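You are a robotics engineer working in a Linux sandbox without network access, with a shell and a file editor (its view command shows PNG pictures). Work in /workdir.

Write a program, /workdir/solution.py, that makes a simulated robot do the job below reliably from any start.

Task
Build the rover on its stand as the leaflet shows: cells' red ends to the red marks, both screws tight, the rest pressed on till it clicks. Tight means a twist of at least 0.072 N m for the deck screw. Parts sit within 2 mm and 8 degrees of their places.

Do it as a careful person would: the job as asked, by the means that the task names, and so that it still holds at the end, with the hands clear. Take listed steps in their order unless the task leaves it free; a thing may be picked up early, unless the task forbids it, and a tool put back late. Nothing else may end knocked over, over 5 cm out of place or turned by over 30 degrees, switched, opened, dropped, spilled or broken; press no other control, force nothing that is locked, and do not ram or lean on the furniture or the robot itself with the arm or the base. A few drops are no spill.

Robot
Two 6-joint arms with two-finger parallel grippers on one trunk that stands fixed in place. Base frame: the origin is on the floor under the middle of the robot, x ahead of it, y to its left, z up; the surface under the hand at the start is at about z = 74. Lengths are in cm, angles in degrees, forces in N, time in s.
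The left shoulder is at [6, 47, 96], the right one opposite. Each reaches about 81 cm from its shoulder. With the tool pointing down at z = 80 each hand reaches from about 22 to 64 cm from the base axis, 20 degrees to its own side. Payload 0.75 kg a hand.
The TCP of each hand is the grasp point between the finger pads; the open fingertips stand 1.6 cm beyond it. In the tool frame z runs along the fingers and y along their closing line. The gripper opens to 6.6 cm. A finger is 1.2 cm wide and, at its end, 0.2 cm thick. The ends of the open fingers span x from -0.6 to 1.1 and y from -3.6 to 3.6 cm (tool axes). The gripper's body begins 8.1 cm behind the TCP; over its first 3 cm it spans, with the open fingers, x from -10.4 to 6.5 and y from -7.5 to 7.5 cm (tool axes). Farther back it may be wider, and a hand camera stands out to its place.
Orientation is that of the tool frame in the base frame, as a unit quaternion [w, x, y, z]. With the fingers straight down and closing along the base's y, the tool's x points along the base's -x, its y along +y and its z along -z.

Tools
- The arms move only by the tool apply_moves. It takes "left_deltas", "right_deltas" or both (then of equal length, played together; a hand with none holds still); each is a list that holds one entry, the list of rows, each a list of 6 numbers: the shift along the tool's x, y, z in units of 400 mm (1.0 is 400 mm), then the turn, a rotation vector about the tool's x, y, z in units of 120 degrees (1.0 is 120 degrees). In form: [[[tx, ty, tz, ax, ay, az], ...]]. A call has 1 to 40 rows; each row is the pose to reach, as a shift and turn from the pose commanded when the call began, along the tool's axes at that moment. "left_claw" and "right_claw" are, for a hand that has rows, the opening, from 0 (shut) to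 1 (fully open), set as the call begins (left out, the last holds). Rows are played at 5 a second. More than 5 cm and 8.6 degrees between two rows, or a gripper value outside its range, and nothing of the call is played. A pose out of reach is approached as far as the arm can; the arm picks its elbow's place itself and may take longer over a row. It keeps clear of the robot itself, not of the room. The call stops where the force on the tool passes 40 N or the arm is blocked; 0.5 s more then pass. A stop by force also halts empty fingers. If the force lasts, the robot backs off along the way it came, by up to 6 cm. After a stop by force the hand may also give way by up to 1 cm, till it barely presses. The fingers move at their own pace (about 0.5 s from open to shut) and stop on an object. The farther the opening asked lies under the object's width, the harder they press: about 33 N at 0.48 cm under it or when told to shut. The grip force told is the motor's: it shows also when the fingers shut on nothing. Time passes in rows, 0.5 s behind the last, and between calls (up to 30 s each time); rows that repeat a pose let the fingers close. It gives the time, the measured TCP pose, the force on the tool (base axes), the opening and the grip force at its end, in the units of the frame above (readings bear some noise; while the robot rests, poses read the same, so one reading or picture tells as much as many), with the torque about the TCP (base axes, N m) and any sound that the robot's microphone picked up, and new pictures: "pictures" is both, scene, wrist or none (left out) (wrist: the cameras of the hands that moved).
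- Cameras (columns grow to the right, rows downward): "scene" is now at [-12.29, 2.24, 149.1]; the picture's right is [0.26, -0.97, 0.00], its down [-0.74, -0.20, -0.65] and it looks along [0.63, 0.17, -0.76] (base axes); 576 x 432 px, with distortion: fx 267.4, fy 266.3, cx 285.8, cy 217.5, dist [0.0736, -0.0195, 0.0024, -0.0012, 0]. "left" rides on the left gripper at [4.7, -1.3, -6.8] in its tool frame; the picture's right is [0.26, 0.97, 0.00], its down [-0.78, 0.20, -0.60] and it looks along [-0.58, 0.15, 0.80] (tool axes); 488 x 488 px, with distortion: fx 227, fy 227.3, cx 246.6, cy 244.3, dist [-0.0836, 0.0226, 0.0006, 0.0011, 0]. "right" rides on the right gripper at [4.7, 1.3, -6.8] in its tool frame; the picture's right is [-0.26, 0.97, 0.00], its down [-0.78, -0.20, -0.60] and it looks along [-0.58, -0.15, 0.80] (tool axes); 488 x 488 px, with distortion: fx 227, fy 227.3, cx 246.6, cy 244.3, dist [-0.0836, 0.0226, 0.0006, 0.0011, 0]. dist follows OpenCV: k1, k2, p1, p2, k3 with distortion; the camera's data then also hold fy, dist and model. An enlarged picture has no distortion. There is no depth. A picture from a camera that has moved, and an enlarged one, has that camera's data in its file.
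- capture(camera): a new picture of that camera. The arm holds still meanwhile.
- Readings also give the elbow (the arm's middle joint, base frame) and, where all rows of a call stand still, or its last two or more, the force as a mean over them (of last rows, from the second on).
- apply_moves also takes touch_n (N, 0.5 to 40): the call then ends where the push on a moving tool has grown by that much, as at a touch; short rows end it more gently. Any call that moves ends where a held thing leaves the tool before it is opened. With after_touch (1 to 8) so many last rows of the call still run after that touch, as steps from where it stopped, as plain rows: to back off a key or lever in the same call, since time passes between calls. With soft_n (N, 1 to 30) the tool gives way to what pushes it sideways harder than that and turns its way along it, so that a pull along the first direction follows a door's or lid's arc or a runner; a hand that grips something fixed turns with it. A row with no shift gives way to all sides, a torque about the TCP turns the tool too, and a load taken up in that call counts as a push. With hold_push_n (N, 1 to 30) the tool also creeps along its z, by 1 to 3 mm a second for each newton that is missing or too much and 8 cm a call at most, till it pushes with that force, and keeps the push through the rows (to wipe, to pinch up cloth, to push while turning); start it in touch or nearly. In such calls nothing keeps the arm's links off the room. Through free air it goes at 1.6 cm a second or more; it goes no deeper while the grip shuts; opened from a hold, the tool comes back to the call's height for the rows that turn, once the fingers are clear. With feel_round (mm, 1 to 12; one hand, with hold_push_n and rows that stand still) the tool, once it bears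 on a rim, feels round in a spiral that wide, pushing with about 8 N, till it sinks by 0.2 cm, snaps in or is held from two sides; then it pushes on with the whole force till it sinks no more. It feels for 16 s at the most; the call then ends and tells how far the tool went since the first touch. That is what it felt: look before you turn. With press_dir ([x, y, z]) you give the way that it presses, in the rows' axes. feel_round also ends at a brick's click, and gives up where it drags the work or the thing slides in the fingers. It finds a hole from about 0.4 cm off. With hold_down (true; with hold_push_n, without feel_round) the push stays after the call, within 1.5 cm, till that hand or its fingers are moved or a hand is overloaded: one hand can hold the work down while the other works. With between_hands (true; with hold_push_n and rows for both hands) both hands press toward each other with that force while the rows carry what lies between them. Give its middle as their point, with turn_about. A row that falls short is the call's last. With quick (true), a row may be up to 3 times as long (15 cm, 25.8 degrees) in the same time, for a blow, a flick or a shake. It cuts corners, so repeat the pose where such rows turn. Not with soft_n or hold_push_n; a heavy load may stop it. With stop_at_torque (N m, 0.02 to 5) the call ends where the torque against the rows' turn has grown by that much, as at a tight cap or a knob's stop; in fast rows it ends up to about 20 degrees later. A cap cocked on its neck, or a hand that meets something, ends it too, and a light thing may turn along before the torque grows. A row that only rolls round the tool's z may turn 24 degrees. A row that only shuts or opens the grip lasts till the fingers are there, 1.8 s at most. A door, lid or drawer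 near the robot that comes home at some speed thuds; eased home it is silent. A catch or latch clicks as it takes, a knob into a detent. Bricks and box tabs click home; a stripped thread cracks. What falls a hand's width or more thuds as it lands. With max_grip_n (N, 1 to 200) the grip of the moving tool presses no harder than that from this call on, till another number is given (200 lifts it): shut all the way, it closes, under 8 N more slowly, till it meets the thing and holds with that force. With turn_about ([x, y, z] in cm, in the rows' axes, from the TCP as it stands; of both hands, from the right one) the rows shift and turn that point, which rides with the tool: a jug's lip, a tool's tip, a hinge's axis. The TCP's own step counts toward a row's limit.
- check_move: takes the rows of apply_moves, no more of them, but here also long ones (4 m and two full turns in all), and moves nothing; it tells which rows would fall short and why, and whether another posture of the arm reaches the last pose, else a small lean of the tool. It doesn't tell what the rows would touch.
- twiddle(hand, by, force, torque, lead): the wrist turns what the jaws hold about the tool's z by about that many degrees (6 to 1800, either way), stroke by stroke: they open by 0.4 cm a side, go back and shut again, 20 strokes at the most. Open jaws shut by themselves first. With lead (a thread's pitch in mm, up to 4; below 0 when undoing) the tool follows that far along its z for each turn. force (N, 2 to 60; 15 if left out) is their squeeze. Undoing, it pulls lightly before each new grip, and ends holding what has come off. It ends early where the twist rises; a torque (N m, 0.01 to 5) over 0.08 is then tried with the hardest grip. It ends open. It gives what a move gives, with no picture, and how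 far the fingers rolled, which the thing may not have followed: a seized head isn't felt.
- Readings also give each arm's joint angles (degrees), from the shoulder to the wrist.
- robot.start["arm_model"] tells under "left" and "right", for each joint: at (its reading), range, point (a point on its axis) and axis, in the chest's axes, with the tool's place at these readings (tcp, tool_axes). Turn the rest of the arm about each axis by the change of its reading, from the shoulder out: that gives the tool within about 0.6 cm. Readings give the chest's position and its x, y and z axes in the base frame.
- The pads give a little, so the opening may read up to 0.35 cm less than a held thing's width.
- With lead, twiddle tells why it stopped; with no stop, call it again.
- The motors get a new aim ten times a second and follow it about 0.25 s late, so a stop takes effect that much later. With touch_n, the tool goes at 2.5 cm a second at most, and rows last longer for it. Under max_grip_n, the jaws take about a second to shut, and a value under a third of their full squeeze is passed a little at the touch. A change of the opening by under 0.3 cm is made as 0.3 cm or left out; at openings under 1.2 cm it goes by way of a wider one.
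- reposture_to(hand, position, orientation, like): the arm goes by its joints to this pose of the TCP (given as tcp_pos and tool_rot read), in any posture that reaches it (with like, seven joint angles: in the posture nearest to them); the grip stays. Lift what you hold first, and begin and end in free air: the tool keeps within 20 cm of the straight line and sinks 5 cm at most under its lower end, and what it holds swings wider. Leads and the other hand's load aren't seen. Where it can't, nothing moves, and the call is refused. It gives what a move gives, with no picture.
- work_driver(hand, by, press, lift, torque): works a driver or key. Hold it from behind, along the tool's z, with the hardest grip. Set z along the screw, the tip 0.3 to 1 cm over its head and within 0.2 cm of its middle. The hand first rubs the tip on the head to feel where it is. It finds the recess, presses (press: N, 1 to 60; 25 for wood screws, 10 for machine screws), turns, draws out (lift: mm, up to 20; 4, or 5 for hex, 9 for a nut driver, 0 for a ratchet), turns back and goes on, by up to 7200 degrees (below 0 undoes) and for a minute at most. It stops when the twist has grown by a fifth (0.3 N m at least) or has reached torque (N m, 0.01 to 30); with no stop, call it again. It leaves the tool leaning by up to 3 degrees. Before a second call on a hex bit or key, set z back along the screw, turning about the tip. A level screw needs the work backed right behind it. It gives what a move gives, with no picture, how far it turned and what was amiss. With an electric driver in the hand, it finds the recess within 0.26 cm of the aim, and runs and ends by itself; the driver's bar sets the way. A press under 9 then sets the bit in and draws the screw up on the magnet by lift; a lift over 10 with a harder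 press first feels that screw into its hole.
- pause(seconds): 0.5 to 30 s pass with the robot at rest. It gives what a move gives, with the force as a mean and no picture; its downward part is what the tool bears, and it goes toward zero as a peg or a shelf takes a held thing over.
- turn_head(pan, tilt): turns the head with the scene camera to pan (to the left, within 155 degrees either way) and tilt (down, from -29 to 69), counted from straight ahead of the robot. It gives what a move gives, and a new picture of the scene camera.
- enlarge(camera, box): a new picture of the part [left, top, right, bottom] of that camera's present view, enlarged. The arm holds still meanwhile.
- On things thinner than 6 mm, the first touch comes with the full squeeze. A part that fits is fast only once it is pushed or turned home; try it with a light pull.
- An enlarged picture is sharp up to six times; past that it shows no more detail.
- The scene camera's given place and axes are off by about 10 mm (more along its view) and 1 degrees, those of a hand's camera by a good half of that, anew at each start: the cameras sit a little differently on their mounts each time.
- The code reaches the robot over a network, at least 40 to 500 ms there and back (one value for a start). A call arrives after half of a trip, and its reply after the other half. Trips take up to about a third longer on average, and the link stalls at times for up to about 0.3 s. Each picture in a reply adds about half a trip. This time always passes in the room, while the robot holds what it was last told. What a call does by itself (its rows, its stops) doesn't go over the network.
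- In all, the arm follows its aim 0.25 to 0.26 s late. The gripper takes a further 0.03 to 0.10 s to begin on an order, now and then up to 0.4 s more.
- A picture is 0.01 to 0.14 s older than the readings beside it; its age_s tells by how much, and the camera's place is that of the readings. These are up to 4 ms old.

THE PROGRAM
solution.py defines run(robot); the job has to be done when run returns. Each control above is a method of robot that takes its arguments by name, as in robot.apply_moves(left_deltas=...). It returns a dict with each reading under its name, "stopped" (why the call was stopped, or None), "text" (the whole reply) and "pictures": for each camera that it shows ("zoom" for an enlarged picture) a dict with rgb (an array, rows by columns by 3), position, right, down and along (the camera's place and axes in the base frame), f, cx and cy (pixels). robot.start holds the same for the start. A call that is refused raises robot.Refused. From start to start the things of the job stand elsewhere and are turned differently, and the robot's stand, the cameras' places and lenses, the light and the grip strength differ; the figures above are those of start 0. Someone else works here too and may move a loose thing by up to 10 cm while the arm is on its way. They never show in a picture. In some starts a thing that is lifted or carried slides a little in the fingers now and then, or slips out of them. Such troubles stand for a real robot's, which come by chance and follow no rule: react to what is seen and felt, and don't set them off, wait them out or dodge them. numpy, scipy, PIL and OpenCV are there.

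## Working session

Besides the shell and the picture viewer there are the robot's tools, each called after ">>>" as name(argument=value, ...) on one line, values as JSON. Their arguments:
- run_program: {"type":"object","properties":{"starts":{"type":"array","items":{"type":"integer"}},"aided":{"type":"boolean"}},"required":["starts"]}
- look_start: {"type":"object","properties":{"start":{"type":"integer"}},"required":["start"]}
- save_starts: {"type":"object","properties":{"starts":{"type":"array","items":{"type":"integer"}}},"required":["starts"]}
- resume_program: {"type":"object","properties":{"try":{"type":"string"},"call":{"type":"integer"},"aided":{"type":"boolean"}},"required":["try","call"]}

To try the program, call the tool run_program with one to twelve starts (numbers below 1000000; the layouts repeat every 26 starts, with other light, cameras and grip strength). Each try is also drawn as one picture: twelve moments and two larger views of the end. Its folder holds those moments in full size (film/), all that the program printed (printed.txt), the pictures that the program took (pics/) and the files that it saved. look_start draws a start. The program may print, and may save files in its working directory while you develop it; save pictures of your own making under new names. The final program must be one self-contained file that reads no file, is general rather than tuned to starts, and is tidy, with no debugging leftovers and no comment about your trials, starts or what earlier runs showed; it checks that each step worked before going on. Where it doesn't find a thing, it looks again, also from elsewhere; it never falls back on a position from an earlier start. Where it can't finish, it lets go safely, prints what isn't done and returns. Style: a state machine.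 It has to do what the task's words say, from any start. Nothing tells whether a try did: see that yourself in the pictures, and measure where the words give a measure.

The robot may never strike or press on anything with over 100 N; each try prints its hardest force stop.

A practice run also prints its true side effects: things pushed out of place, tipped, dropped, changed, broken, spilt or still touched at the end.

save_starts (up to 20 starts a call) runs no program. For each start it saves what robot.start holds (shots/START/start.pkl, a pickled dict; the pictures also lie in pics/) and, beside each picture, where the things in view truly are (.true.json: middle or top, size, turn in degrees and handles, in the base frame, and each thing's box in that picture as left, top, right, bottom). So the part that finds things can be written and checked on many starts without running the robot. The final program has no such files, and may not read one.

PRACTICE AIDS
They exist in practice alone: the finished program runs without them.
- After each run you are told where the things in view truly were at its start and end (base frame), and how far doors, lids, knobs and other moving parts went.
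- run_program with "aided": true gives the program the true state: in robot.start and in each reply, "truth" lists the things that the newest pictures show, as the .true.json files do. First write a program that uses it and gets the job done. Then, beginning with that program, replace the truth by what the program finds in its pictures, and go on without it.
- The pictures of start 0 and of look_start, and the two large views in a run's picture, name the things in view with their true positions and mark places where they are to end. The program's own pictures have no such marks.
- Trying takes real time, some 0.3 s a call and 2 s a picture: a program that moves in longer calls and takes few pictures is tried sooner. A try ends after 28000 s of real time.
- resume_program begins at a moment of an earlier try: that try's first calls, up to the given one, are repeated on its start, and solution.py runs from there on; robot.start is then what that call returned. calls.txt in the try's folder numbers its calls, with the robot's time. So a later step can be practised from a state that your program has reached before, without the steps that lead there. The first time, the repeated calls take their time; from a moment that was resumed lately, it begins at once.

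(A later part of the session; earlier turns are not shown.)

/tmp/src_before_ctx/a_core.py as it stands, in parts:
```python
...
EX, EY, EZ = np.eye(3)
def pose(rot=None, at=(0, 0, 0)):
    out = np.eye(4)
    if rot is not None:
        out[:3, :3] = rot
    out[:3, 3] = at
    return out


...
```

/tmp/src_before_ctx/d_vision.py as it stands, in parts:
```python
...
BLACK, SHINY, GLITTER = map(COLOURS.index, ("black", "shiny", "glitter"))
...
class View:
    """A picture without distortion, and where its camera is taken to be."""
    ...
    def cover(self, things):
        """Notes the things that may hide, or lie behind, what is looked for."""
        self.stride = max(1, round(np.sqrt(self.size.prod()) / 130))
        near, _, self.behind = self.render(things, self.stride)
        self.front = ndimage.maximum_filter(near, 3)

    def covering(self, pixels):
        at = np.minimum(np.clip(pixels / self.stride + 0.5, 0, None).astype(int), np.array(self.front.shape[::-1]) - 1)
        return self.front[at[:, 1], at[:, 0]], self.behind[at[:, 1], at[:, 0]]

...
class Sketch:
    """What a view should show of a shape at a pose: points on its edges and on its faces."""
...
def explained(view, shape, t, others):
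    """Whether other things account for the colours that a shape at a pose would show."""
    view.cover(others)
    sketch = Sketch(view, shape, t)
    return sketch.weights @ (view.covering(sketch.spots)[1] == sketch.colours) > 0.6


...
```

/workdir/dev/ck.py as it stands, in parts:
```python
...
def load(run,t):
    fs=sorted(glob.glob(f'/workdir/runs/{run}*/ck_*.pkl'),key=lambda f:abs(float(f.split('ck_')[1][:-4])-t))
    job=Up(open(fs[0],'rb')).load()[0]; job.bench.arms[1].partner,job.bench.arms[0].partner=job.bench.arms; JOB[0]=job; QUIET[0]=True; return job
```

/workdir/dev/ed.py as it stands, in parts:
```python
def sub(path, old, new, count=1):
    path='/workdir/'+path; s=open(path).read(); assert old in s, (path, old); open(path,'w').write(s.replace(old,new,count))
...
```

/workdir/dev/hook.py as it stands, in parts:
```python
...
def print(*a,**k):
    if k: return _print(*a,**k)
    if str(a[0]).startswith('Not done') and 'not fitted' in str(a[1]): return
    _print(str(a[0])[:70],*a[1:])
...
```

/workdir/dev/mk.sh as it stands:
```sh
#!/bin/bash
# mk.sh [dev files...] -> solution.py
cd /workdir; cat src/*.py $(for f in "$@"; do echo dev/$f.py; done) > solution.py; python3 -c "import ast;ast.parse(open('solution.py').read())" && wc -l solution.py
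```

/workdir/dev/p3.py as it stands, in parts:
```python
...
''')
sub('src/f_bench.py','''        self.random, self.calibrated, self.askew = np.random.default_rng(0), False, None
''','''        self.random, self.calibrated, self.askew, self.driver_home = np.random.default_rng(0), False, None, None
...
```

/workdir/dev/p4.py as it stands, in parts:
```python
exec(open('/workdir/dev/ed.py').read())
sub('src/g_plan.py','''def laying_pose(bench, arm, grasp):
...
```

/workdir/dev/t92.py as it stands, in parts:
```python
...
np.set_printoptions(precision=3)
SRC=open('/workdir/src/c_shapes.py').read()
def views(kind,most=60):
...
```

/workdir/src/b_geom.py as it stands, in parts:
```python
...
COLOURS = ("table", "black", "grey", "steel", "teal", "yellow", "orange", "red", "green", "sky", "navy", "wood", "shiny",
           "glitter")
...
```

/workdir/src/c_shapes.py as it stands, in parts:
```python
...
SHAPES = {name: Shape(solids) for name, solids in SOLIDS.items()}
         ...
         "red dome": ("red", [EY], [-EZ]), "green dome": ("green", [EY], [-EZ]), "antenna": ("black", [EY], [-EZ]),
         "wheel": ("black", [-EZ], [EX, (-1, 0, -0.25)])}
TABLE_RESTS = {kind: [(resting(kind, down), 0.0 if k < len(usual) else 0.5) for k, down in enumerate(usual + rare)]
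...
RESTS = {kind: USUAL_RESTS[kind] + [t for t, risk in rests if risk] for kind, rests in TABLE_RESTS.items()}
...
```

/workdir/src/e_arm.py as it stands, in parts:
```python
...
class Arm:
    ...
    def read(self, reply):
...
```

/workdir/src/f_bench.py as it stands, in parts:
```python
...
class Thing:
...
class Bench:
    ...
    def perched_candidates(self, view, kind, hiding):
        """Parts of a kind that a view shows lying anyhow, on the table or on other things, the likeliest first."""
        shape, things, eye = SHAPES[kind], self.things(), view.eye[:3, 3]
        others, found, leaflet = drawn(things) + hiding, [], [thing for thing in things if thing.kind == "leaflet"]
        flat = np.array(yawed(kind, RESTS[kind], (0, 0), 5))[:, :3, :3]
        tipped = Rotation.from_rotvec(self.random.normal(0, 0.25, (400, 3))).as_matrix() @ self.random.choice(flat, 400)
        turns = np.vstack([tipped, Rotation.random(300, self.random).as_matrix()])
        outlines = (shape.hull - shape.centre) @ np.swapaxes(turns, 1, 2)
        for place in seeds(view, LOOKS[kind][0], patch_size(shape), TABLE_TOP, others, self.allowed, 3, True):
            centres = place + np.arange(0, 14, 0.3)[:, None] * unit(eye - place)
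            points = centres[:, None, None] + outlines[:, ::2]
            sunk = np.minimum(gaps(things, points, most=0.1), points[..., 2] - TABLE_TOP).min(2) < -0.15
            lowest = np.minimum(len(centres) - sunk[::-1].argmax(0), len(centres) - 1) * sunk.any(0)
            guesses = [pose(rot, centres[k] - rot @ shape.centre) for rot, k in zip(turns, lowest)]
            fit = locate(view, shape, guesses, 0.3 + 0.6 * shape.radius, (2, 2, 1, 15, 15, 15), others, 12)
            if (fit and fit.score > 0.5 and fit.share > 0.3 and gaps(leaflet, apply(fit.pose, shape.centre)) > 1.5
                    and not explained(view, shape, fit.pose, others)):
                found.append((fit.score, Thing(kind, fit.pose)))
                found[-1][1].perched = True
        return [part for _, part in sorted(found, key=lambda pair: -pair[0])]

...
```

View /workdir/v/a.png

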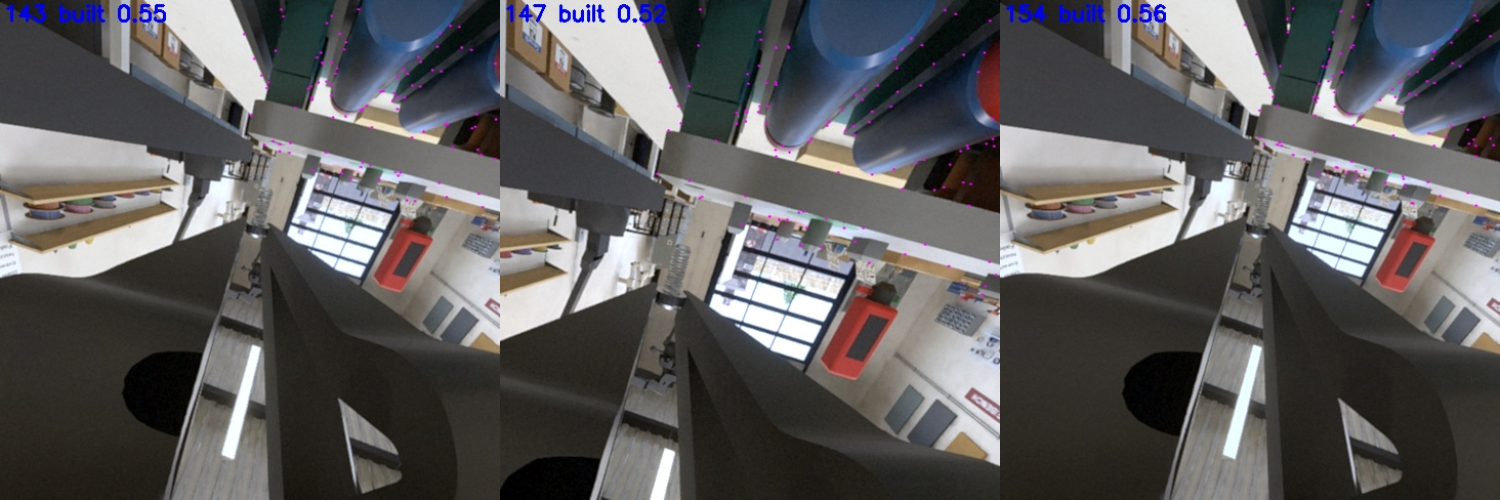

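```bash
cd /workdir && cat src/a_core.py
```

```text
import contextlib
import functools
import heapq
import itertools

import cv2
import numpy as np
from numpy.lib.stride_tricks import sliding_window_view
from scipy import ndimage
from scipy.spatial import ConvexHull
from scipy.spatial.distance import cdist
from scipy.spatial.transform import Rotation

# Lengths are in cm, angles in degrees, poses are 4 x 4 matrices.

HANDS = ("left", "right")
EX, EY, EZ = np.eye(3)


def pose(rot=None, at=(0, 0, 0)):
    out = np.eye(4)
    if rot is not None:
        out[:3, :3] = rot
    out[:3, 3] = at
    return out


def turn(x, y, z):
    """The rotation matrix of a rotation vector."""
    return cv2.Rodrigues(np.radians([x, y, z]))[0]


def rotvec(rot):
    return Rotation.from_matrix(rot[:3, :3]).as_rotvec(degrees=True)


def shift(x, y, z):
    return pose(None, (x, y, z))


def spin(x, y, z):
    return pose(turn(x, y, z))


def inv(t):
    return pose(t[:3, :3].T, -t[:3, :3].T @ t[:3, 3])


def apply(t, points):
    return np.asarray(points, float) @ t[:3, :3].T + t[:3, 3]


def unit(v):
    v = np.asarray(v, float)
    return v / np.maximum(np.linalg.norm(v, axis=-1, keepdims=True), 1e-12)


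def normals(v):
    """Two unit vectors square to a vector and to each other."""
    return np.linalg.svd(v[None])[2][1:]


def norm(v):
    return float(np.linalg.norm(v))


def exp6(v):
    """The pose of a step: three shifts, then a rotation vector."""
    return pose(turn(*v[3:6]), v[:3])


def log6(t):
    return np.r_[t[:3, 3], rotvec(t)]


def nudged(t, point, step):
    """The pose after a step in the outer frame's axes, turned about a point."""
    return shift(*(point + step[:3])) @ spin(*step[3:]) @ shift(*-point) @ t


def step_to(a, b, point):
    """The step from pose a to pose b, as seen at a point that is given in their own frame."""
    return np.r_[apply(b, point) - apply(a, point), rotvec(b[:3, :3] @ a[:3, :3].T)]


def between(a, b, count):
    """So many poses on the straight way from one pose to another, both included."""
    step = log6(inv(a) @ b)
    return np.array([a @ exp6(step * share) for share in np.linspace(0, 1, count)])


def angle_between(a, b):
    return float(np.degrees(np.arccos(np.clip(unit(a) @ unit(b), -1, 1))))


# ---------------------------------------------------------------- kinematics

SHOULDER = {"left": np.array([6.0, 47.0, 96.0]), "right": np.array([6.0, -47.0, 96.0])}
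MIRROR = {"left": np.array([-1.0, 1, 1, -1, 1, -1]), "right": np.ones(6)}
UPPER_ARM, FOREARM, HAND_LENGTH = np.array([5.955, 0, 30.0]), 30.0, 19.97
JOINT_LOW = np.array([-170.0, -100, 16, -165, 9, -170])
JOINT_HIGH = np.array([170.0, 69.5, 172, 165, 123, 170])


def axis_turns(axis, degrees):
    """Rotation matrices about y (axis 1) or z (axis 2) for an array of angles."""
    c, s = np.cos(np.radians(degrees)), np.sin(np.radians(degrees))
    i, j = (axis + 1) % 3, (axis + 2) % 3
    out = np.zeros(c.shape + (3, 3))
    out[..., axis, axis] = 1
    out[..., i, i] = out[..., j, j] = c
    out[..., j, i], out[..., i, j] = s, -s
    return out


def links(hand, joints):
    """Elbow, wrist, the forearm's axes and the tool's pose for joint angles (..., 6)."""
    q = np.asarray(joints, float) * MIRROR[hand]
    upper = axis_turns(2, q[..., 0]) @ axis_turns(1, q[..., 1])
    elbow = SHOULDER[hand] + upper @ UPPER_ARM
    fore = upper @ axis_turns(1, q[..., 2]) @ axis_turns(2, q[..., 3])
    wrist = elbow + fore[..., 2] * FOREARM
    tool = np.zeros(q.shape[:-1] + (4, 4))
    tool[..., :3, :3] = fore @ axis_turns(1, q[..., 4]) @ axis_turns(2, q[..., 5])
    tool[..., :3, 3] = wrist + tool[..., :3, 2] * HAND_LENGTH
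    tool[..., 3, 3] = 1
    return elbow, wrist, fore, tool


def forward(hand, joints):
    return links(hand, joints)[3]


def inverse(hand, tool):
    """Joint angles (..., 6) for tool poses; NaN where the arm is too short."""
    rot = tool[..., :3, :3]
    w = tool[..., :3, 3] - rot[..., 2] * HAND_LENGTH - SHOULDER[hand]
    radius, upper = np.hypot(w[..., 0], w[..., 1]), norm(UPPER_ARM)
    cos = (radius ** 2 + w[..., 2] ** 2 - upper ** 2 - FOREARM ** 2) / (2 * upper * FOREARM)
    bend = np.arccos(np.where(abs(cos) <= 1, cos, np.nan))
    lean = np.arctan2(radius, w[..., 2]) - np.arctan2(FOREARM * np.sin(bend), upper + FOREARM * np.cos(bend))
    waist, kink = np.arctan2(w[..., 1], w[..., 0]), np.arctan2(UPPER_ARM[0], UPPER_ARM[2])
    fore = axis_turns(2, np.degrees(waist)) @ axis_turns(1, np.degrees(lean + bend))
    m = np.swapaxes(fore, -1, -2) @ rot
    q = [waist, lean - kink, bend + kink, np.arctan2(m[..., 1, 2], m[..., 0, 2]),
         np.arccos(np.clip(m[..., 2, 2], -1, 1)), np.arctan2(m[..., 2, 1], -m[..., 2, 0])]
    return np.degrees(np.stack(q, -1)) * MIRROR[hand]


def joint_margin(joints):
    """Degrees to the nearest joint limit; negative outside the limits or out of reach."""
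    return np.nan_to_num(np.minimum(joints - JOINT_LOW, JOINT_HIGH - joints), nan=-99.0).min(-1)


def joint_torques(hand, joints, point, force):
    """The torques (N m) with which the joints give a force (N) at a point of the tool's frame."""
    elbow, wrist, fore, tool = links(hand, joints)
    waist = np.radians(joints[..., 0] * MIRROR[hand][0])
    across = np.stack([-np.sin(waist), np.cos(waist), 0 * waist], -1)
    at = tool[..., :3, :3] @ point + tool[..., :3, 3]
    axes = (EZ, across, across, fore[..., 2], fore[..., 1], tool[..., :3, 2])
    pivots = (SHOULDER[hand], SHOULDER[hand], elbow, wrist, wrist, wrist)
    return np.stack([(a * np.cross(at - p, force)).sum(-1) for a, p in zip(axes, pivots)], -1) * MIRROR[hand] / 100


def rates(function, values, point, indices=None):
    """How a pose, seen at one of its points, steps with each of the values that it depends on."""
    now, out = function(values), np.zeros((6, len(values)))
    for k in range(len(values)) if indices is None else indices:
        out[:, k] = step_to(now, function(values + 0.01 * (np.arange(len(values)) == k)), point) / 0.01
    return out


def path_lengths(poses, shift_unit, turn_unit):
    """The lengths of the steps between poses, counted in the larger of their shifts and turns."""
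    shifts = np.linalg.norm(np.diff(poses[:, :3, 3], axis=0), axis=1)
    cos = (np.einsum("nij,nij->n", poses[1:, :3, :3], poses[:-1, :3, :3]) - 1) / 2
    return np.maximum(shifts / shift_unit, np.degrees(np.arccos(np.clip(cos, -1, 1))) / turn_unit)
```

```bash
cd /workdir && cat src/e_arm.py; sed -n 1,75p src/d_vision.py
```

```text
# ---------------------------------------------------------------- cameras and arms

class Trouble(Exception):
    """A step did not work out."""


def camera_pose(picture):
    return pose(np.c_[picture["right"], picture["down"], picture["along"]], picture["position"])


class Camera:
    def __init__(self, robot, name):
        first = robot.start["pictures"][name]
        self.robot, self.name, self.tint = robot, name, table_tint(first["rgb"])
        self.size, self.focal = np.array(first["rgb"].shape[1::-1]), first["f"]
        self.centre, self.bulge = np.array([first["cx"], first["cy"]]), first.get("dist", (0, 0))

    def enlarged(self, slopes):
        """An enlarged picture that holds the rays (x, y, 1) with these slopes."""
        slopes = np.clip(slopes, -1.3, 1.3)
        r2 = (slopes ** 2).sum(1, keepdims=True)
        pixels = slopes * (1 + self.bulge[0] * r2 + self.bulge[1] * r2 ** 2) * self.focal + self.centre
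        low, high = np.clip(pixels.min(0), 0, self.size), np.clip(pixels.max(0), 0, self.size)
        half = self.size / 2 * np.clip(((high - low) / self.size).max(), 1 / 6, 0.96)
        middle = np.clip((low + high) / 2, half, self.size - half)
        window = [int(round(v)) for v in np.r_[middle - half, middle + half]]
        return self.robot.enlarge(camera=self.name, box=window)["pictures"]["zoom"]

    def look(self, eye, points, margin):
        """A view of points, with a margin (cm) round them."""
        seen = apply(inv(eye), points)
        depth = np.maximum(seen[:, 2:], 0.5)
        picture = self.enlarged(np.vstack([(seen[:, :2] + m) / depth for m in (-margin, margin)]))
        return View(balanced(picture["rgb"], self.tint), picture["f"], (picture["cx"] - 0.5, picture["cy"] - 0.5), eye)


FULL_OPENING, FULL_GRIP = 6.6, 200
TIPS = shift(0.3, 0, 1.7)  # the frame of the fingertips in that of the tool
STIFFNESS = np.radians([185.0, 200, 325, 63, 70, 20])  # N m a degree
HAND_MIDDLE = np.array([0, 0, -10.0])
ELBOW_WEIGHT, WRIST_WEIGHT, HAND_WEIGHT, MOST_MOMENT = 8.3, 4.3, 8.3, 11.5  # N, and N m that a shoulder can raise
FAST, SLOW, STIRRING = (4.0, 7.0), (0.5, 2.0), (0.07, 0.7)  # cm and degrees a row

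# What is learnt about an arm from pictures: where its base stands, the zeros of its joints, how the camera sits,
# what is left over at the present place, and how the load sits in the fingers.
BASE, ZEROS, MOUNT, LOCAL, GRIP = (np.arange(6) + 6 * k for k in range(5))
DOUBTS = np.array([(1.3, 1.3, 0.3, 0.3, 0.3, 0.8), (0.7, 0.4, 0.4, 3.5, 1.5, 2.2), (0.45, 0.45, 0.8, 0.5, 0.6, 0.6),
                   (0.025, 0.025, 0.025, 0.08, 0.08, 0.08), (0, 0, 0, 0, 0, 0)])

# How far the motors stop short of their aims: by a bias and a band of friction, both growing with the hand's lever.
BIAS, BIAS_RATE = np.array([(0, 0.13, -0.31, 0, 0, 0), (0, 3.17, 0, 4.6, 2.5, 0)])
BAND, BAND_RATE = np.array([(0.14, 0.33, 0.33, 0.14, 0.15, 0.16), (0, 1.58, 0, 0, 0, 0)])
SCATTER = np.array([0.15, 0.25, 0.3, 0.45, 0.4, 0.45])

# Spheres that cover the hand, in the frame of the fingertips. Those of the fingers, mostly mere points, move with them.
HAND_SPHERES = np.array([(x, y, -10.2, 1.35) for y in np.linspace(-6.8, 6.8, 7)
                         for x in (-2.9 + 0.03 * y * y, 1.5 - 0.013 * y * y)]
                        + [(-1.5, 0, -13.4, 3.3), (-5.6, 0, -13.9, 2.4), (-8.3, 0, -13.3, 2.6), (0, 0, -18, 3.6)]
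                        + [(x, y, z, 1.3) for x, z in ((-10.4, -12.1), (-10.6, -13.2), (4.8, -9.7)) for y in (-1.3, 1.3)])
FINGER_SPHERES = np.array([(x, y, -back, 0) for back in (0, 0.4, 0.9, 1.5, 2.2, 3, 4)
                           for x in np.linspace(-0.5 - 0.365 * back, 0.5 + 0.195 * back, 3 if back < 2 else 4)
                           for y in (0.103 * back, 0.143 + 0.448 * back)]
                          + [(x, y, -back, 1.1) for xs, y, back in (((-1.4, 1.0), 1.6, 5.2), ((-1.8, 1.5), 1.9, 6.6),
                                                                    ((-1.3, 1.1), 1.9, 8.3)) for x in xs])


def hand_spheres(tips, opening):
    """Centres (..., n, 3) and radii of the spheres of a hand at poses (..., 4, 4) of its fingertips."""
    local = np.vstack([HAND_SPHERES, FINGER_SPHERES, FINGER_SPHERES * [1, -1, 1, 1]])
    sides = np.repeat([0, 0.5, -0.5], [len(HAND_SPHERES), len(FINGER_SPHERES), len(FINGER_SPHERES)])
    centres = local[:, :3] + (np.asarray(opening)[..., None] * sides)[..., None] * EY
    return centres @ np.swapaxes(tips[..., :3, :3], -1, -2) + tips[..., None, :3, 3], local[:, 3]


class Arm:
    """One arm. Its joints are the motors' angles; its poses are those of the true fingertips on the bench."""

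    def __init__(self, robot, hand):
        self.robot, self.hand, self.camera = robot, hand, Camera(robot, hand)
        self.state, self.doubt = np.zeros(DOUBTS.size), np.diag(DOUBTS.ravel() ** 2)
        self.bias, self.band, self.weight = BIAS.copy(), BAND.copy(), 0.0
        self.joints, self.load, self.seat, self.in_step, self.parked = None, None, np.eye(4), False, False
        self.shut, self.heard, self.partner = False, "", None
        self.read(robot.start)
        self.aim = self.reading
        self.mount = inv(self.reading @ TIPS) @ camera_pose(robot.start["pictures"][hand])

    def read(self, reply):
        w, x, y, z = reply[self.hand + "_tool_rot"]
        self.reading = pose(Rotation.from_quat([x, y, z, w]).as_matrix(), reply[self.hand + "_tcp_pos"])
        self.opening, self.heard = reply[self.hand + "_gripper_width"], self.heard + str(reply.get("heard") or "")
        self.force, self.squeeze = np.array(reply[self.hand + "_wrist_force"]), reply[self.hand + "_gripper_force"]
        rough = np.delete(reply[self.hand + "_joint angles"], 2).astype(float)
        weights = 1 / np.repeat([0.012, 0.06], 3)
        slopes = rates(functools.partial(forward, self.hand), rough, np.zeros(3)) * weights[:, None]
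        left_over = step_to(forward(self.hand, rough), self.reading, np.zeros(3)) * weights
        joints = rough + np.linalg.solve(slopes.T @ slopes + np.eye(6) / 0.03 ** 2, slopes.T @ left_over)
        if self.joints is not None:
            self.forget(np.exp(-norm(joints - self.joints) / 60))
        self.joints = joints

    def forget(self, kept):
        """What was left over at one place holds less at another."""
        fade = np.ones(len(self.state))
        fade[LOCAL] = kept
        self.state = self.state * fade
        self.doubt = self.doubt * np.outer(fade, fade) + np.diag(DOUBTS.ravel() ** 2 * (1 - fade ** 2))

    def shaken(self, point, far=1.0):
        """The work, to which the arm's base is reckoned, may have slid about a point; by how far, in mm."""
        arm = SHOULDER[self.hand] - point
        ways = np.array([(0.1, 0, 0, 0, 0, 0), (0, 0.1, 0, 0, 0, 0), np.r_[np.radians(np.cross(EZ, arm)), EZ] * 0.6])
        self.doubt[np.ix_(BASE, BASE)] += far ** 2 * ways.T @ ways

    def carry(self, load, seat=np.eye(4), doubts=np.zeros(6)):
        """Notes what the fingers hold, where, and how well that is known."""
        self.load, self.seat = load, seat
        self.state[GRIP] = self.doubt[GRIP] = self.doubt[:, GRIP] = 0
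        self.doubt[GRIP, GRIP] = np.square(doubts)

    def base(self, state):
        return nudged(np.eye(4), SHOULDER[self.hand], state[BASE])

    def tips(self, joints=None, state=None):
        joints, state = self.joints if joints is None else joints, self.state if state is None else state
        return self.base(state) @ forward(self.hand, joints + state[ZEROS]) @ TIPS @ exp6(state[LOCAL])

    def solve(self, tips):
        """The joints for poses of the fingertips; NaN out of reach."""
        return inverse(self.hand, inv(self.base(self.state)) @ tips @ inv(TIPS @ exp6(self.state[LOCAL]))) - self.state[ZEROS]

    def lens(self, state):
        return self.mount @ exp6(state[MOUNT])

    def eye(self, state=None):
        state = self.state if state is None else state
        return self.tips(None, state) @ self.lens(state)

    def held(self, state=None):
        """The pose of the load in the frame of the fingertips."""
        return nudged(self.seat, np.zeros(3), (self.state if state is None else state)[GRIP])

    def spread(self, predict, point):
        slopes = rates(predict, self.state, point)
        return slopes @ self.doubt @ slopes.T

    def learn(self, predict, seen, information, point, floor=(0.01, 0.1)):
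        """Takes in that a pose, which depends on the state, was seen."""
        slopes = rates(predict, self.state, point)
        noise = np.linalg.inv(information + 1e-4 * np.eye(6)) + np.diag(np.repeat(floor, 3) ** 2)
        gain = np.linalg.solve(slopes @ self.doubt @ slopes.T + noise, slopes @ self.doubt).T
        self.state = self.state + gain @ step_to(predict(self.state), seen, point)
        self.doubt = self.doubt - gain @ slopes @ self.doubt

    def touches(self, predict, point, way, short):
        """Takes in that a point of a pose has met something, though it seemed to be short of it along a way."""
        seen = predict(self.state)
        information = np.zeros((6, 6))
        information[:3, :3] = np.outer(way, way) / 0.04 ** 2
        self.learn(predict, shift(*way * short) @ seen, information, point)

    def fingers(self):
        """The fingers as (shape, pose) pairs."""
        return [(Shape(solids), self.tips()) for solids in finger_solids(self.opening)]

    def hiding(self):
        """The fingers and their load as (shape, pose) pairs."""
        return self.fingers() + ([(self.load.shape, self.tips() @ self.held())] if self.load else [])

    def spheres(self, joints, opening=None, loaded=True):
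        """Centres (..., n, 3) and radii of spheres that cover the arm and its load."""
        tips, (elbow, wrist) = self.tips(joints), links(self.hand, joints)[:2]
        centres, radii = hand_spheres(tips, self.opening if opening is None else opening)
        limbs = [wrist + (elbow - wrist) * share for share in np.linspace(0, 1, 7)]
        limbs += [elbow + (SHOULDER[self.hand] - elbow) * share for share in (0.17, 0.34)]
        load = apply(self.held(), self.load.shape.hull) if self.load and loaded else np.zeros((0, 3))
        load = load @ np.swapaxes(tips[..., :3, :3], -1, -2) + tips[..., None, :3, 3]
        return (np.concatenate([centres, np.stack(limbs, -2), load], -2),
                np.r_[radii, np.full(len(limbs), 4.0), np.zeros(load.shape[-2])])

    def yielding(self, joints, force, point=np.zeros(3)):
        """How far the aims have to lie beyond the joints to give a force at a point of the fingertips' frame."""
        return joint_torques(self.hand, joints, apply(TIPS, point), force) / STIFFNESS

    def overloaded(self, joints):
        """Whether, at joints (..., 6), the arm and its load reach out too far for the shoulder to raise them."""
        moment = ELBOW_WEIGHT * np.linalg.norm((links(self.hand, joints)[0] - SHOULDER[self.hand])[..., :2], axis=-1) / 100
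        for weight, point in ((WRIST_WEIGHT, -HAND_LENGTH * EZ), (HAND_WEIGHT, HAND_MIDDLE), (self.weight, 0 * EZ)):
            moment += joint_torques(self.hand, joints, point, -weight * EZ)[..., 1]
        return (moment > MOST_MOMENT) & bool(self.weight)

    def aims(self, joints, ways):
        """The aims that bring the motors to these joints as they turn these ways."""
        lever = joint_torques(self.hand, joints, HAND_MIDDLE, EZ)
        return (joints + self.bias + BIAS_RATE * lever + (self.band + BAND_RATE * abs(lever)) * ways
                + self.yielding(joints, self.weight * EZ))

    def note_lags(self, aim, ways, travel):
        """Learns from where the motors came to rest after a move through free air."""
        miss = aim - self.aims(self.joints, ways)
        if abs(miss).max() > 4:
            self.in_step = False
            raise Trouble(f"the {self.hand} arm did not get where it was sent")
        usual = np.clip(miss, -SCATTER, SCATTER)
        self.bias += (0.8 * (miss - usual) + (0.15 if travel > 5 else 0.3) * usual) * abs(ways)
        self.band = np.clip(self.band + 0.05 * usual * ways, 0.6 * BAND, 1.5 * BAND)

    def play(self, aims, opening=None, **options):
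        """Sends tool poses as rows."""
        steps = np.concatenate([self.aim[None], aims])
        parts = np.ceil(path_lengths(steps, 4.9, 8.4) + 1e-6).astype(int)
        aims = np.concatenate([between(a, b, n + 1)[1:] for a, b, n in zip(steps, steps[1:], parts)])
        if opening is not None:
            self.shut = opening == 0
            options = {"max_grip_n": FULL_GRIP, self.hand + "_claw": float(np.clip(opening / FULL_OPENING, 0, 1)), **options}
        for some in np.array_split(aims, -(-len(aims) // 40)):
            rows = [(log6(inv(self.aim) @ t) / np.repeat([40, 120], 3)).tolist() for t in some]
            reply = self.robot.apply_moves(**{self.hand + "_deltas": [rows]}, **options)
            self.read(reply)
            self.partner.read(reply)
            self.aim = some[-1]
            if reply["stopped"]:
                for arm in (self, self.partner):
                    arm.aim, arm.in_step = arm.idle_aim(), False
                raise Trouble(f"the {self.hand} arm was stopped: {reply['stopped']}")

    def paced(self, path, pace, room):
        """Joints for the rows along a path, with a gentle start and end, and slower where there is little room."""
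        lengths = np.maximum(path_lengths(forward(self.hand, path), *pace), abs(np.diff(path, axis=0)).max(1) / 10)
        if room:
            lengths /= np.clip(ndimage.minimum_filter1d(room(path), 9)[1:] / 3.2 - 0.25, 0.3, 1)
        along = np.r_[0, np.cumsum(lengths + 1e-9)]
        marks = along[-1] - np.array([0.5, 0.15, 0])
        if marks[0] > 0.6:
            marks = np.r_[np.linspace(0.4, marks[0], int(np.ceil(marks[0] - 0.4)) + 1)[:-1], marks]
        return np.transpose([np.interp(marks[marks > 0], along, column) for column in path.T])

    def follow(self, paths, pace=FAST, opening=None, free=True, yields=0, room=None):
        """Moves along paths of joints, making up for the motors' friction."""
        before = self.joints
        rows = np.vstack([self.paced(path, pace, room) for path in paths])
        ways = np.tanh(np.diff(np.vstack([before, rows]), axis=0) / 0.004)
        aims = self.aims(np.vstack([before, rows, rows[[-1, -1]]]), np.vstack([0.7 * ways[0], ways, ways[[-1, -1]]]))
        self.play(forward(self.hand, aims + yields), opening)
        if free:
            steady = ways[-1] * (ways[-3:] * ways[-1] > 0.8).all(0)
            self.note_lags(aims[-1], steady, norm(self.joints - before))

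    def line(self, goal, start=None):
        """The joints on the straight way of the fingertips to a pose.

        What an overloaded shoulder can't do falls to the other joints, which tilts the load a little."""
        start = self.tips() if start is None else start
        path = self.solve(between(start, goal, int(path_lengths(np.array([start, goal]), 0.5, 2)[0]) + 3))
        if joint_margin(path).min() < -2:
            raise Trouble(f"the {self.hand} arm can't reach")
        if self.overloaded(path[0]):
            slopes = rates(lambda joints: self.tips(joints) @ self.held(), path[0], np.zeros(3)) * np.repeat([30, 1], 3)[:, None]
            stand_in = np.insert(np.linalg.lstsq(np.delete(slopes, 1, 1), -slopes[:, 1])[0], 1, 1)
            path += np.outer(np.maximum.accumulate(path[:, 1]) - path[:, 1], stand_in)
        return path

    def slide(self, goal, pace=SLOW, **options):
        self.follow([self.line(goal)], pace, **options)

    def settle(self, goal, within=(0.06, 0.5)):
        """Brings the fingertips to a pose close by, until the motors read it."""
        for _ in range(4):
            if path_lengths(np.array([self.tips(), goal]), *within)[0] < 1:
                return
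            self.slide(goal)
        if norm((self.tips() - goal)[:3, 3]) > 0.6:
            self.in_step = False
            raise Trouble(f"something blocks the {self.hand} arm")

    def push(self, goal, first, last, point, rows=4):
        """With the fingertips held up near a pose, changes the force that a point of their frame gives."""
        joints = self.solve(goal)
        yields = self.yielding(joints, np.linspace(first, last, rows + 1)[[*range(1, rows + 1), -1]], point)
        self.play(forward(self.hand, self.aims(joints, np.tanh(yields / 0.2)) + yields))

    def bear_down(self, goal, force):
        """Presses the fingertips down near a pose, and leaves it to the joints' friction to keep part of that up."""
        self.push(goal, 0 * EZ, -force * EZ, np.zeros(3))
        joints = self.solve(goal)
        self.play(forward(self.hand, self.aims(joints, np.zeros(6)) + self.yielding(joints, -force * EZ))[None])

    def stir(self, middle, point, across, twist, force):
        """Moves a point of the fingertips' frame once round an ellipse and twists to and fro, while it gives a force."""
        angles = np.linspace(0, 2 * np.pi, 17)
        steps = np.c_[np.c_[np.cos(angles), np.sin(angles)] @ across, np.outer(np.sin(2 * angles), twist)]
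        path = self.solve(np.array([nudged(middle, apply(middle, point), step) for step in steps]))
        self.follow([np.vstack([self.joints, path])], STIRRING, free=False, yields=self.yielding(self.joints, force, point))

    def idle_aim(self):
        return forward(self.hand, self.aims(self.joints, np.zeros(6)))

    def relax(self):
        """Takes back any push."""
        self.play(np.array([self.idle_aim()] * 2))

    def set_opening(self, opening, **options):
        self.play(np.array([self.aim] * 4), opening, **options)

    def grip(self, firmly):
        """Shuts the fingers softly, so that nothing is flicked away, and then harder: on thin things, from a little way off."""
        self.set_opening(0, max_grip_n=6)
        self.set_opening(0, max_grip_n=FULL_GRIP if firmly else 11)
        if firmly and self.squeeze < 15:
            self.set_opening(self.opening + 0.35)
            self.set_opening(0)

    def renew_aim(self):
        """Gives the arm an aim that is known outright: to stay where it is."""
        self.bias = BIAS.copy()
        aim = self.idle_aim()
        x, y, z, w = Rotation.from_matrix(aim[:3, :3]).as_quat().tolist()
        self.read(self.robot.reposture_to(hand=self.hand, position=aim[:3, 3].tolist(), orientation=[w, x, y, z],
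                                          like=np.insert(self.joints, 2, 0).tolist()))
        self.aim, self.in_step = aim, True


# ---------------------------------------------------------------- vision

TINTS = np.array([  # for each of COLOURS: hue and its leeway, least and most saturation, least and most value
    (0, 999, -1, 0.13, 0.5, 9), (0, 999, -1, 0.2, -1, 0.36), (219, 50, 0.04, 0.2, 0.45, 1.0),
    (0, 999, -1, 0.2, 0.25, 0.72), (188, 14, 0.18, 1, -1, 9), (47, 8, 0.42, 1, -1, 9), (19, 7, 0.3, 1, -1, 9),
    (-2, 9, 0.33, 1, -1, 9), (130, 25, 0.25, 1, -1, 9), (214, 9, 0.33, 1, 0.4, 9), (227, 11, 0.2, 1, -1, 1.0),
    (33, 10, 0.16, 0.45, 0.3, 9), (0, 999, -1, 0.24, 0.2, 9), (300, 20, 0.35, 1, -1, 9)], np.float32)
BLACK, SHINY, GLITTER = map(COLOURS.index, ("black", "shiny", "glitter"))
DIRECTIONS = 8
SCREW_STEPS = np.array([(0, 0, 0, 0, 0, 0), (0.1, 0, 0, 0, 0, 8), (0, 0.1, 0, 0, 0, -8), (-0.1, 0, 0, 0, 0, 8), (0, -0.1, 0, 0, 0, -8)])


def ramp(x):
    return np.clip(x, 0, 1)


def tones(image):
    """Hue, saturation and value; the saturation of dark pixels is played down."""
    hsv = cv2.cvtColor(np.maximum(image, 0), cv2.COLOR_RGB2HSV)
    hsv[..., 1] *= hsv[..., 2] * 1.15 / (hsv[..., 2] + 0.15)
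    return hsv


def likeness(hsv, colour):
    """How well tones match a colour (or an array of colours), from 0 to 1."""
    hue, leeway, s0, s1, v0, v1 = np.moveaxis(TINTS[colour], -1, 0)
    h, s, v = np.moveaxis(hsv, -1, 0)
    return (ramp(2 - abs((h - hue + 180) % 360 - 180) / leeway) * ramp(1 + (s - s0) / np.clip(s0 / 2, 0.02, 0.12))
            * ramp(1 + (s1 - s) / 0.1) * ramp(1 + np.minimum(v - v0, v1 - v) / 0.18))


def table_tint(rgb):
    """The colour cast of a picture in which the table is the main bright thing."""
    px = rgb[::3, ::3].reshape(-1, 3).astype(float)
    px = px[px.max(1) < 252] if (px.max(1) < 252).any() else px
    px = px[px.sum(1) >= np.percentile(px.sum(1), 60)] + 1
    px /= px.mean(1, keepdims=True)
    tint = np.median(px, axis=0)
    for width in (0.08, 0.04, 0.03):
        tint = np.average(px, axis=0, weights=np.exp(-((px - tint) ** 2).sum(1) / width ** 2) + 1e-9)
    return tint


def balanced(rgb, tint):
    """A picture in which the well-lit table is white."""
    image = rgb.astype(np.float32) / np.float32(tint)
    px = image[::4, ::4].reshape(-1, 3)
    value = px.max(1)
    plain = value[(value - px.min(1) < 0.15 * value) & (value > 90)]
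    return image / np.float32(np.percentile(plain, 80) if len(plain) > 0.02 * len(px) else 200)


class View:
    """A picture without distortion, and where its camera is taken to be."""

    def __init__(self, image, focal, centre, eye):
        self.image, self.focal, self.centre, self.eye = image, focal, np.array(centre, float), eye
        self.size = np.array(image.shape[1::-1])

    def flat(self, points):
        """The pixels of points in the camera's frame."""
        return points[..., :2] / np.maximum(points[..., 2:], 0.05) * self.focal + self.centre

    def pixels(self, points):
        return self.flat(apply(inv(self.eye), points))

    def rays(self, pixels):
        return np.c_[(pixels - self.centre) / self.focal, np.ones(len(pixels))]

    def ground(self, pixels, height):
        """The points at a height that pixels show."""
        rays = self.rays(pixels) @ self.eye[:3, :3].T
        return self.eye[:3, 3] + rays * (height - self.eye[2, 3]) / np.minimum(rays[:, 2:], -1e-3)
```

```bash
cd /workdir && python3 - <<'E'
exec(open('/workdir/dev/ed.py').read())
sub('src/e_arm.py','''    return pose(np.c_[picture["right"], picture["down"], picture["along"]], picture["position"])''',
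'''    axes = np.c_[picture["right"], picture["down"], picture["along"]]
    return pose(Rotation.from_matrix(axes).as_matrix(), picture["position"])''')
sub('src/c_shapes.py','[EX, (-1, 0, -0.25)])}','[EX, -EX])}')
sub('src/d_vision.py','''BLACK, SHINY, GLITTER = map(COLOURS.index, ("black", "shiny", "glitter"))''','''BLACK, STEEL, SHINY, GLITTER = map(COLOURS.index, ("black", "steel", "shiny", "glitter"))''')
sub('src/d_vision.py','''    return sketch.weights @ (view.covering(sketch.spots)[1] == sketch.colours) > 0.6''',
'''    behind = view.covering(sketch.spots)[1]
    return sketch.weights @ ((behind == sketch.colours) | ((behind == STEEL) & (sketch.colours == BLACK))) > 0.6''')
sub('src/f_bench.py','found.append((fit.score, Thing(kind, fit.pose)))','found.append((fit.score + 0.2 * fit.share, Thing(kind, fit.pose)))')
E
python3 - <<'E'
import pickle,numpy as np
exec(open('/workdir/dev/ck.py').read())
for r in RESTS['wheel']: print(r[:3,0],r[:3,3])
for n in (66,67,335):
    d=pickle.load(open(f'/workdir/runs/068_start82/o/{n:04d}.pkl','rb'))
    v=View(cv2.imdecode(d['jpg'],1).astype(np.float32)/255*1.5,d['focal'],d['centre'],d['eye'])
    oth=[(SHAPES[k],p) for k,p in d['others'] if k in SHAPES]
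    v.cover(oth); s=Sketch(v,SHAPES['wheel'],d['pose']); b=v.covering(s.spots)[1]
    print(n,explained(v,SHAPES['wheel'],d['pose'],oth),[(COLOURS[c],int((s.colours==c).sum()),[(COLOURS[k] if k>=0 else None,int(((b==k)&(s.colours==c)).sum())) for k in np.unique(b)]) for c in np.unique(s.colours)])
E
```

```text
[1. 0. 0.] [-0.62  0.    2.6 ]
[1. 0. 0.] [-0.62  0.    3.  ]
[ 0.  0. -1.] [-0.    0.    1.85]
[0. 0. 1.] [-0.   0.   0.6]
66 True [('black', 93, [('steel', 93)]), ('yellow', 3, [('steel', 3)])]
67 True [('black', 126, [(None, 7), ('steel', 119), ('teal', 0)]), ('yellow', 6, [(None, 1), ('steel', 3), ('teal', 2)])]
335 True [('black', 112, [('black', 67), ('steel', 42), ('teal', 3)]), ('yellow', 8, [('black', 0), ('steel', 0), ('teal', 8)])]
```

```bash
cd /workdir && grep -v "CK call" runs/068_start90/notes.txt | awk '/^pick t1[01][0-9][0-9].*bumper/,/^insert/' | cut -c1-170 | head -50;  grep -v "CK call" runs/068_start128/notes.txt | grep -B14 -A22 "slipped" | cut -c1-200
```

```text
pick t1048 w673 bumper left cost 11.1 direct False bumper tilt 30>30 w1.4 at [62.  8. 75.]
   #155 bumper 0.88 sh1.00 [-0.09  0.14 -0.07  0.27  0.45 -0.11] n1 r0.8 0.1s
   #156 bumper 0.74 sh1.00 [ 0.03 -0.02  0.08 -3.7  -4.62  0.06] n1 r0.8 0.1s
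carry t1079 w685 bumper
   #157 bumper 0.85 sh0.89 [ 0.05 -0.01  0.15 -3.15 -3.92  0.04] n7 r1.0 0.2s
set_down t1079 w685 bumper
   #158 bumper 0.90 sh0.91 [ 0.01 -0.05 -0.05 -4.87 -0.04  0.02] n7 r1.0 0.1s
  down 0.02
   #159 bumper 0.63 sh1.00 [ 0.03  0.07  0.1   7.49  0.33 -0.15] n37 r1.5 0.1s
   #160 bumper 0.77 sh1.00 [ 0.02  0.14 -0.02 -0.4   0.24 -0.14] n108 r1.5 0.1s
choose t1100 w695 bumper
pick t1100 w699 bumper left cost 28.9 direct False bumper tilt 41>60 w1.4 at [35. 16. 75.]
   #161 bumper 0.42 sh1.00 [-0.1  -0.24  0.15 -3.6   1.9   3.1 ] n1 r0.8 0.1s
  !! Trouble('the bumper is not where it was')
recover t1106 w701 bumper
choose t1107 w701 bumper
   #162 bumper 0.75 sh1.00 [ 0.06 -0.   -0.13 -0.87 -0.28 -0.05] n37 r2.5 0.1s
   #163 bumper 0.60 sh1.00 [  0.06  -0.07   0.02  -0.28 -12.58 179.4 ] n108 r2.5 0.1s
pick t1110 w706 bumper left cost 31.0 direct False bumper tilt 41>60 w1.4 at [35. 16. 75.]
   #164 bumper 0.56 sh1.00 [-0.02  0.05 -0.02  0.68 -0.07  0.04] n1 r0.8 0.1s
   #165 bumper 0.55 sh1.00 [-0.01  0.01 -0.02  1.02 -0.12 -0.04] n1 r0.8 0.1s
carry t1128 w711 bumper
   #166 bumper 0.83 sh0.90 [  0.01   0.01  -0.23 -12.65   0.1    0.07] n7 r1.0 0.1s
set_down t1128 w712 bumper
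   #167 bumper 0.82 sh0.89 [-0.01 -0.07 -0.04 -0.91  0.26  0.5 ] n7 r1.0 0.2s
  down -0.05
   #168 bumper 0.74 sh1.00 [  0.17   0.39  -0.04   2.87   8.04 179.45] n37 r1.5 0.1s
   #169 bumper 0.43 sh1.00 [  -0.2    -0.88   -0.82 -167.79   22.71   -7.14] n108 r1.5 0.3s
choose t1144 w721 bumper
pick t1144 w724 bumper left cost 12.7 direct False bumper tilt 50>40 w1.4 at [35. 16. 75.]
   #170 bumper 0.76 sh1.00 [-0.02 -0.07  0.01 -4.21  1.43  0.15] n1 r0.8 0.1s
   #171 bumper 0.83 sh1.00 [ 0.02 -0.03  0.06  0.48 -0.09  0.03] n1 r0.8 0.1s
carry t1165 w732 bumper
   #172 bumper 0.84 sh0.88 [ 0.07  0.23  0.1   0.48 -0.27 -0.34] n7 r1.0 0.2s
set_down t1165 w733 bumper
   #173 bumper 0.93 sh0.90 [ 0.03 -0.01  0.05  0.13 -0.51  0.34] n7 r1.0 0.1s
  down 0.04
   #174 bumper 0.94 sh1.00 [ 0.02 -0.01  0.03  0.05 -0.38  0.03] n37 r1.5 0.1s
   #175 bumper 0.48 sh1.00 [   0.12   -0.06   -0.18   -7.08   12.67 -119.14] n108 r1.5 0.2s
choose t1184 w740 bumper
pick t1184 w741 bumper left cost 1.6 direct True bumper tilt 10>10 w2.28 at [35. 16. 75.]
   #176 bumper 0.84 sh0.91 [-0.   -0.08 -0.18  2.09 -0.37  0.37] n1 r0.8 0.1s
   #177 bumper 0.88 sh0.81 [ 0.04 -0.1  -0.34  1.15  1.1  -0.33] n1 r0.8 0.1s
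carry t1209 w749 bumper
   #178 bumper 0.97 sh0.57 [ 0.01  0.11  0.08  0.67 -0.58  0.67] n7 r1.3 0.1s
   #179 bumper 0.85 sh0.57 [-0.01 -0.01 -0.    0.39  0.4  -0.17] n7 r1.3 0.2s
insert t1225 w757 bumper
```

```bash
cd /workdir && dev/mk.sh hook && df -h /workdir | tail -1 && du -sh runs
```

```text
3253 solution.py
/dev/vda        252G   29G   53G  36% /
27G	runs
```

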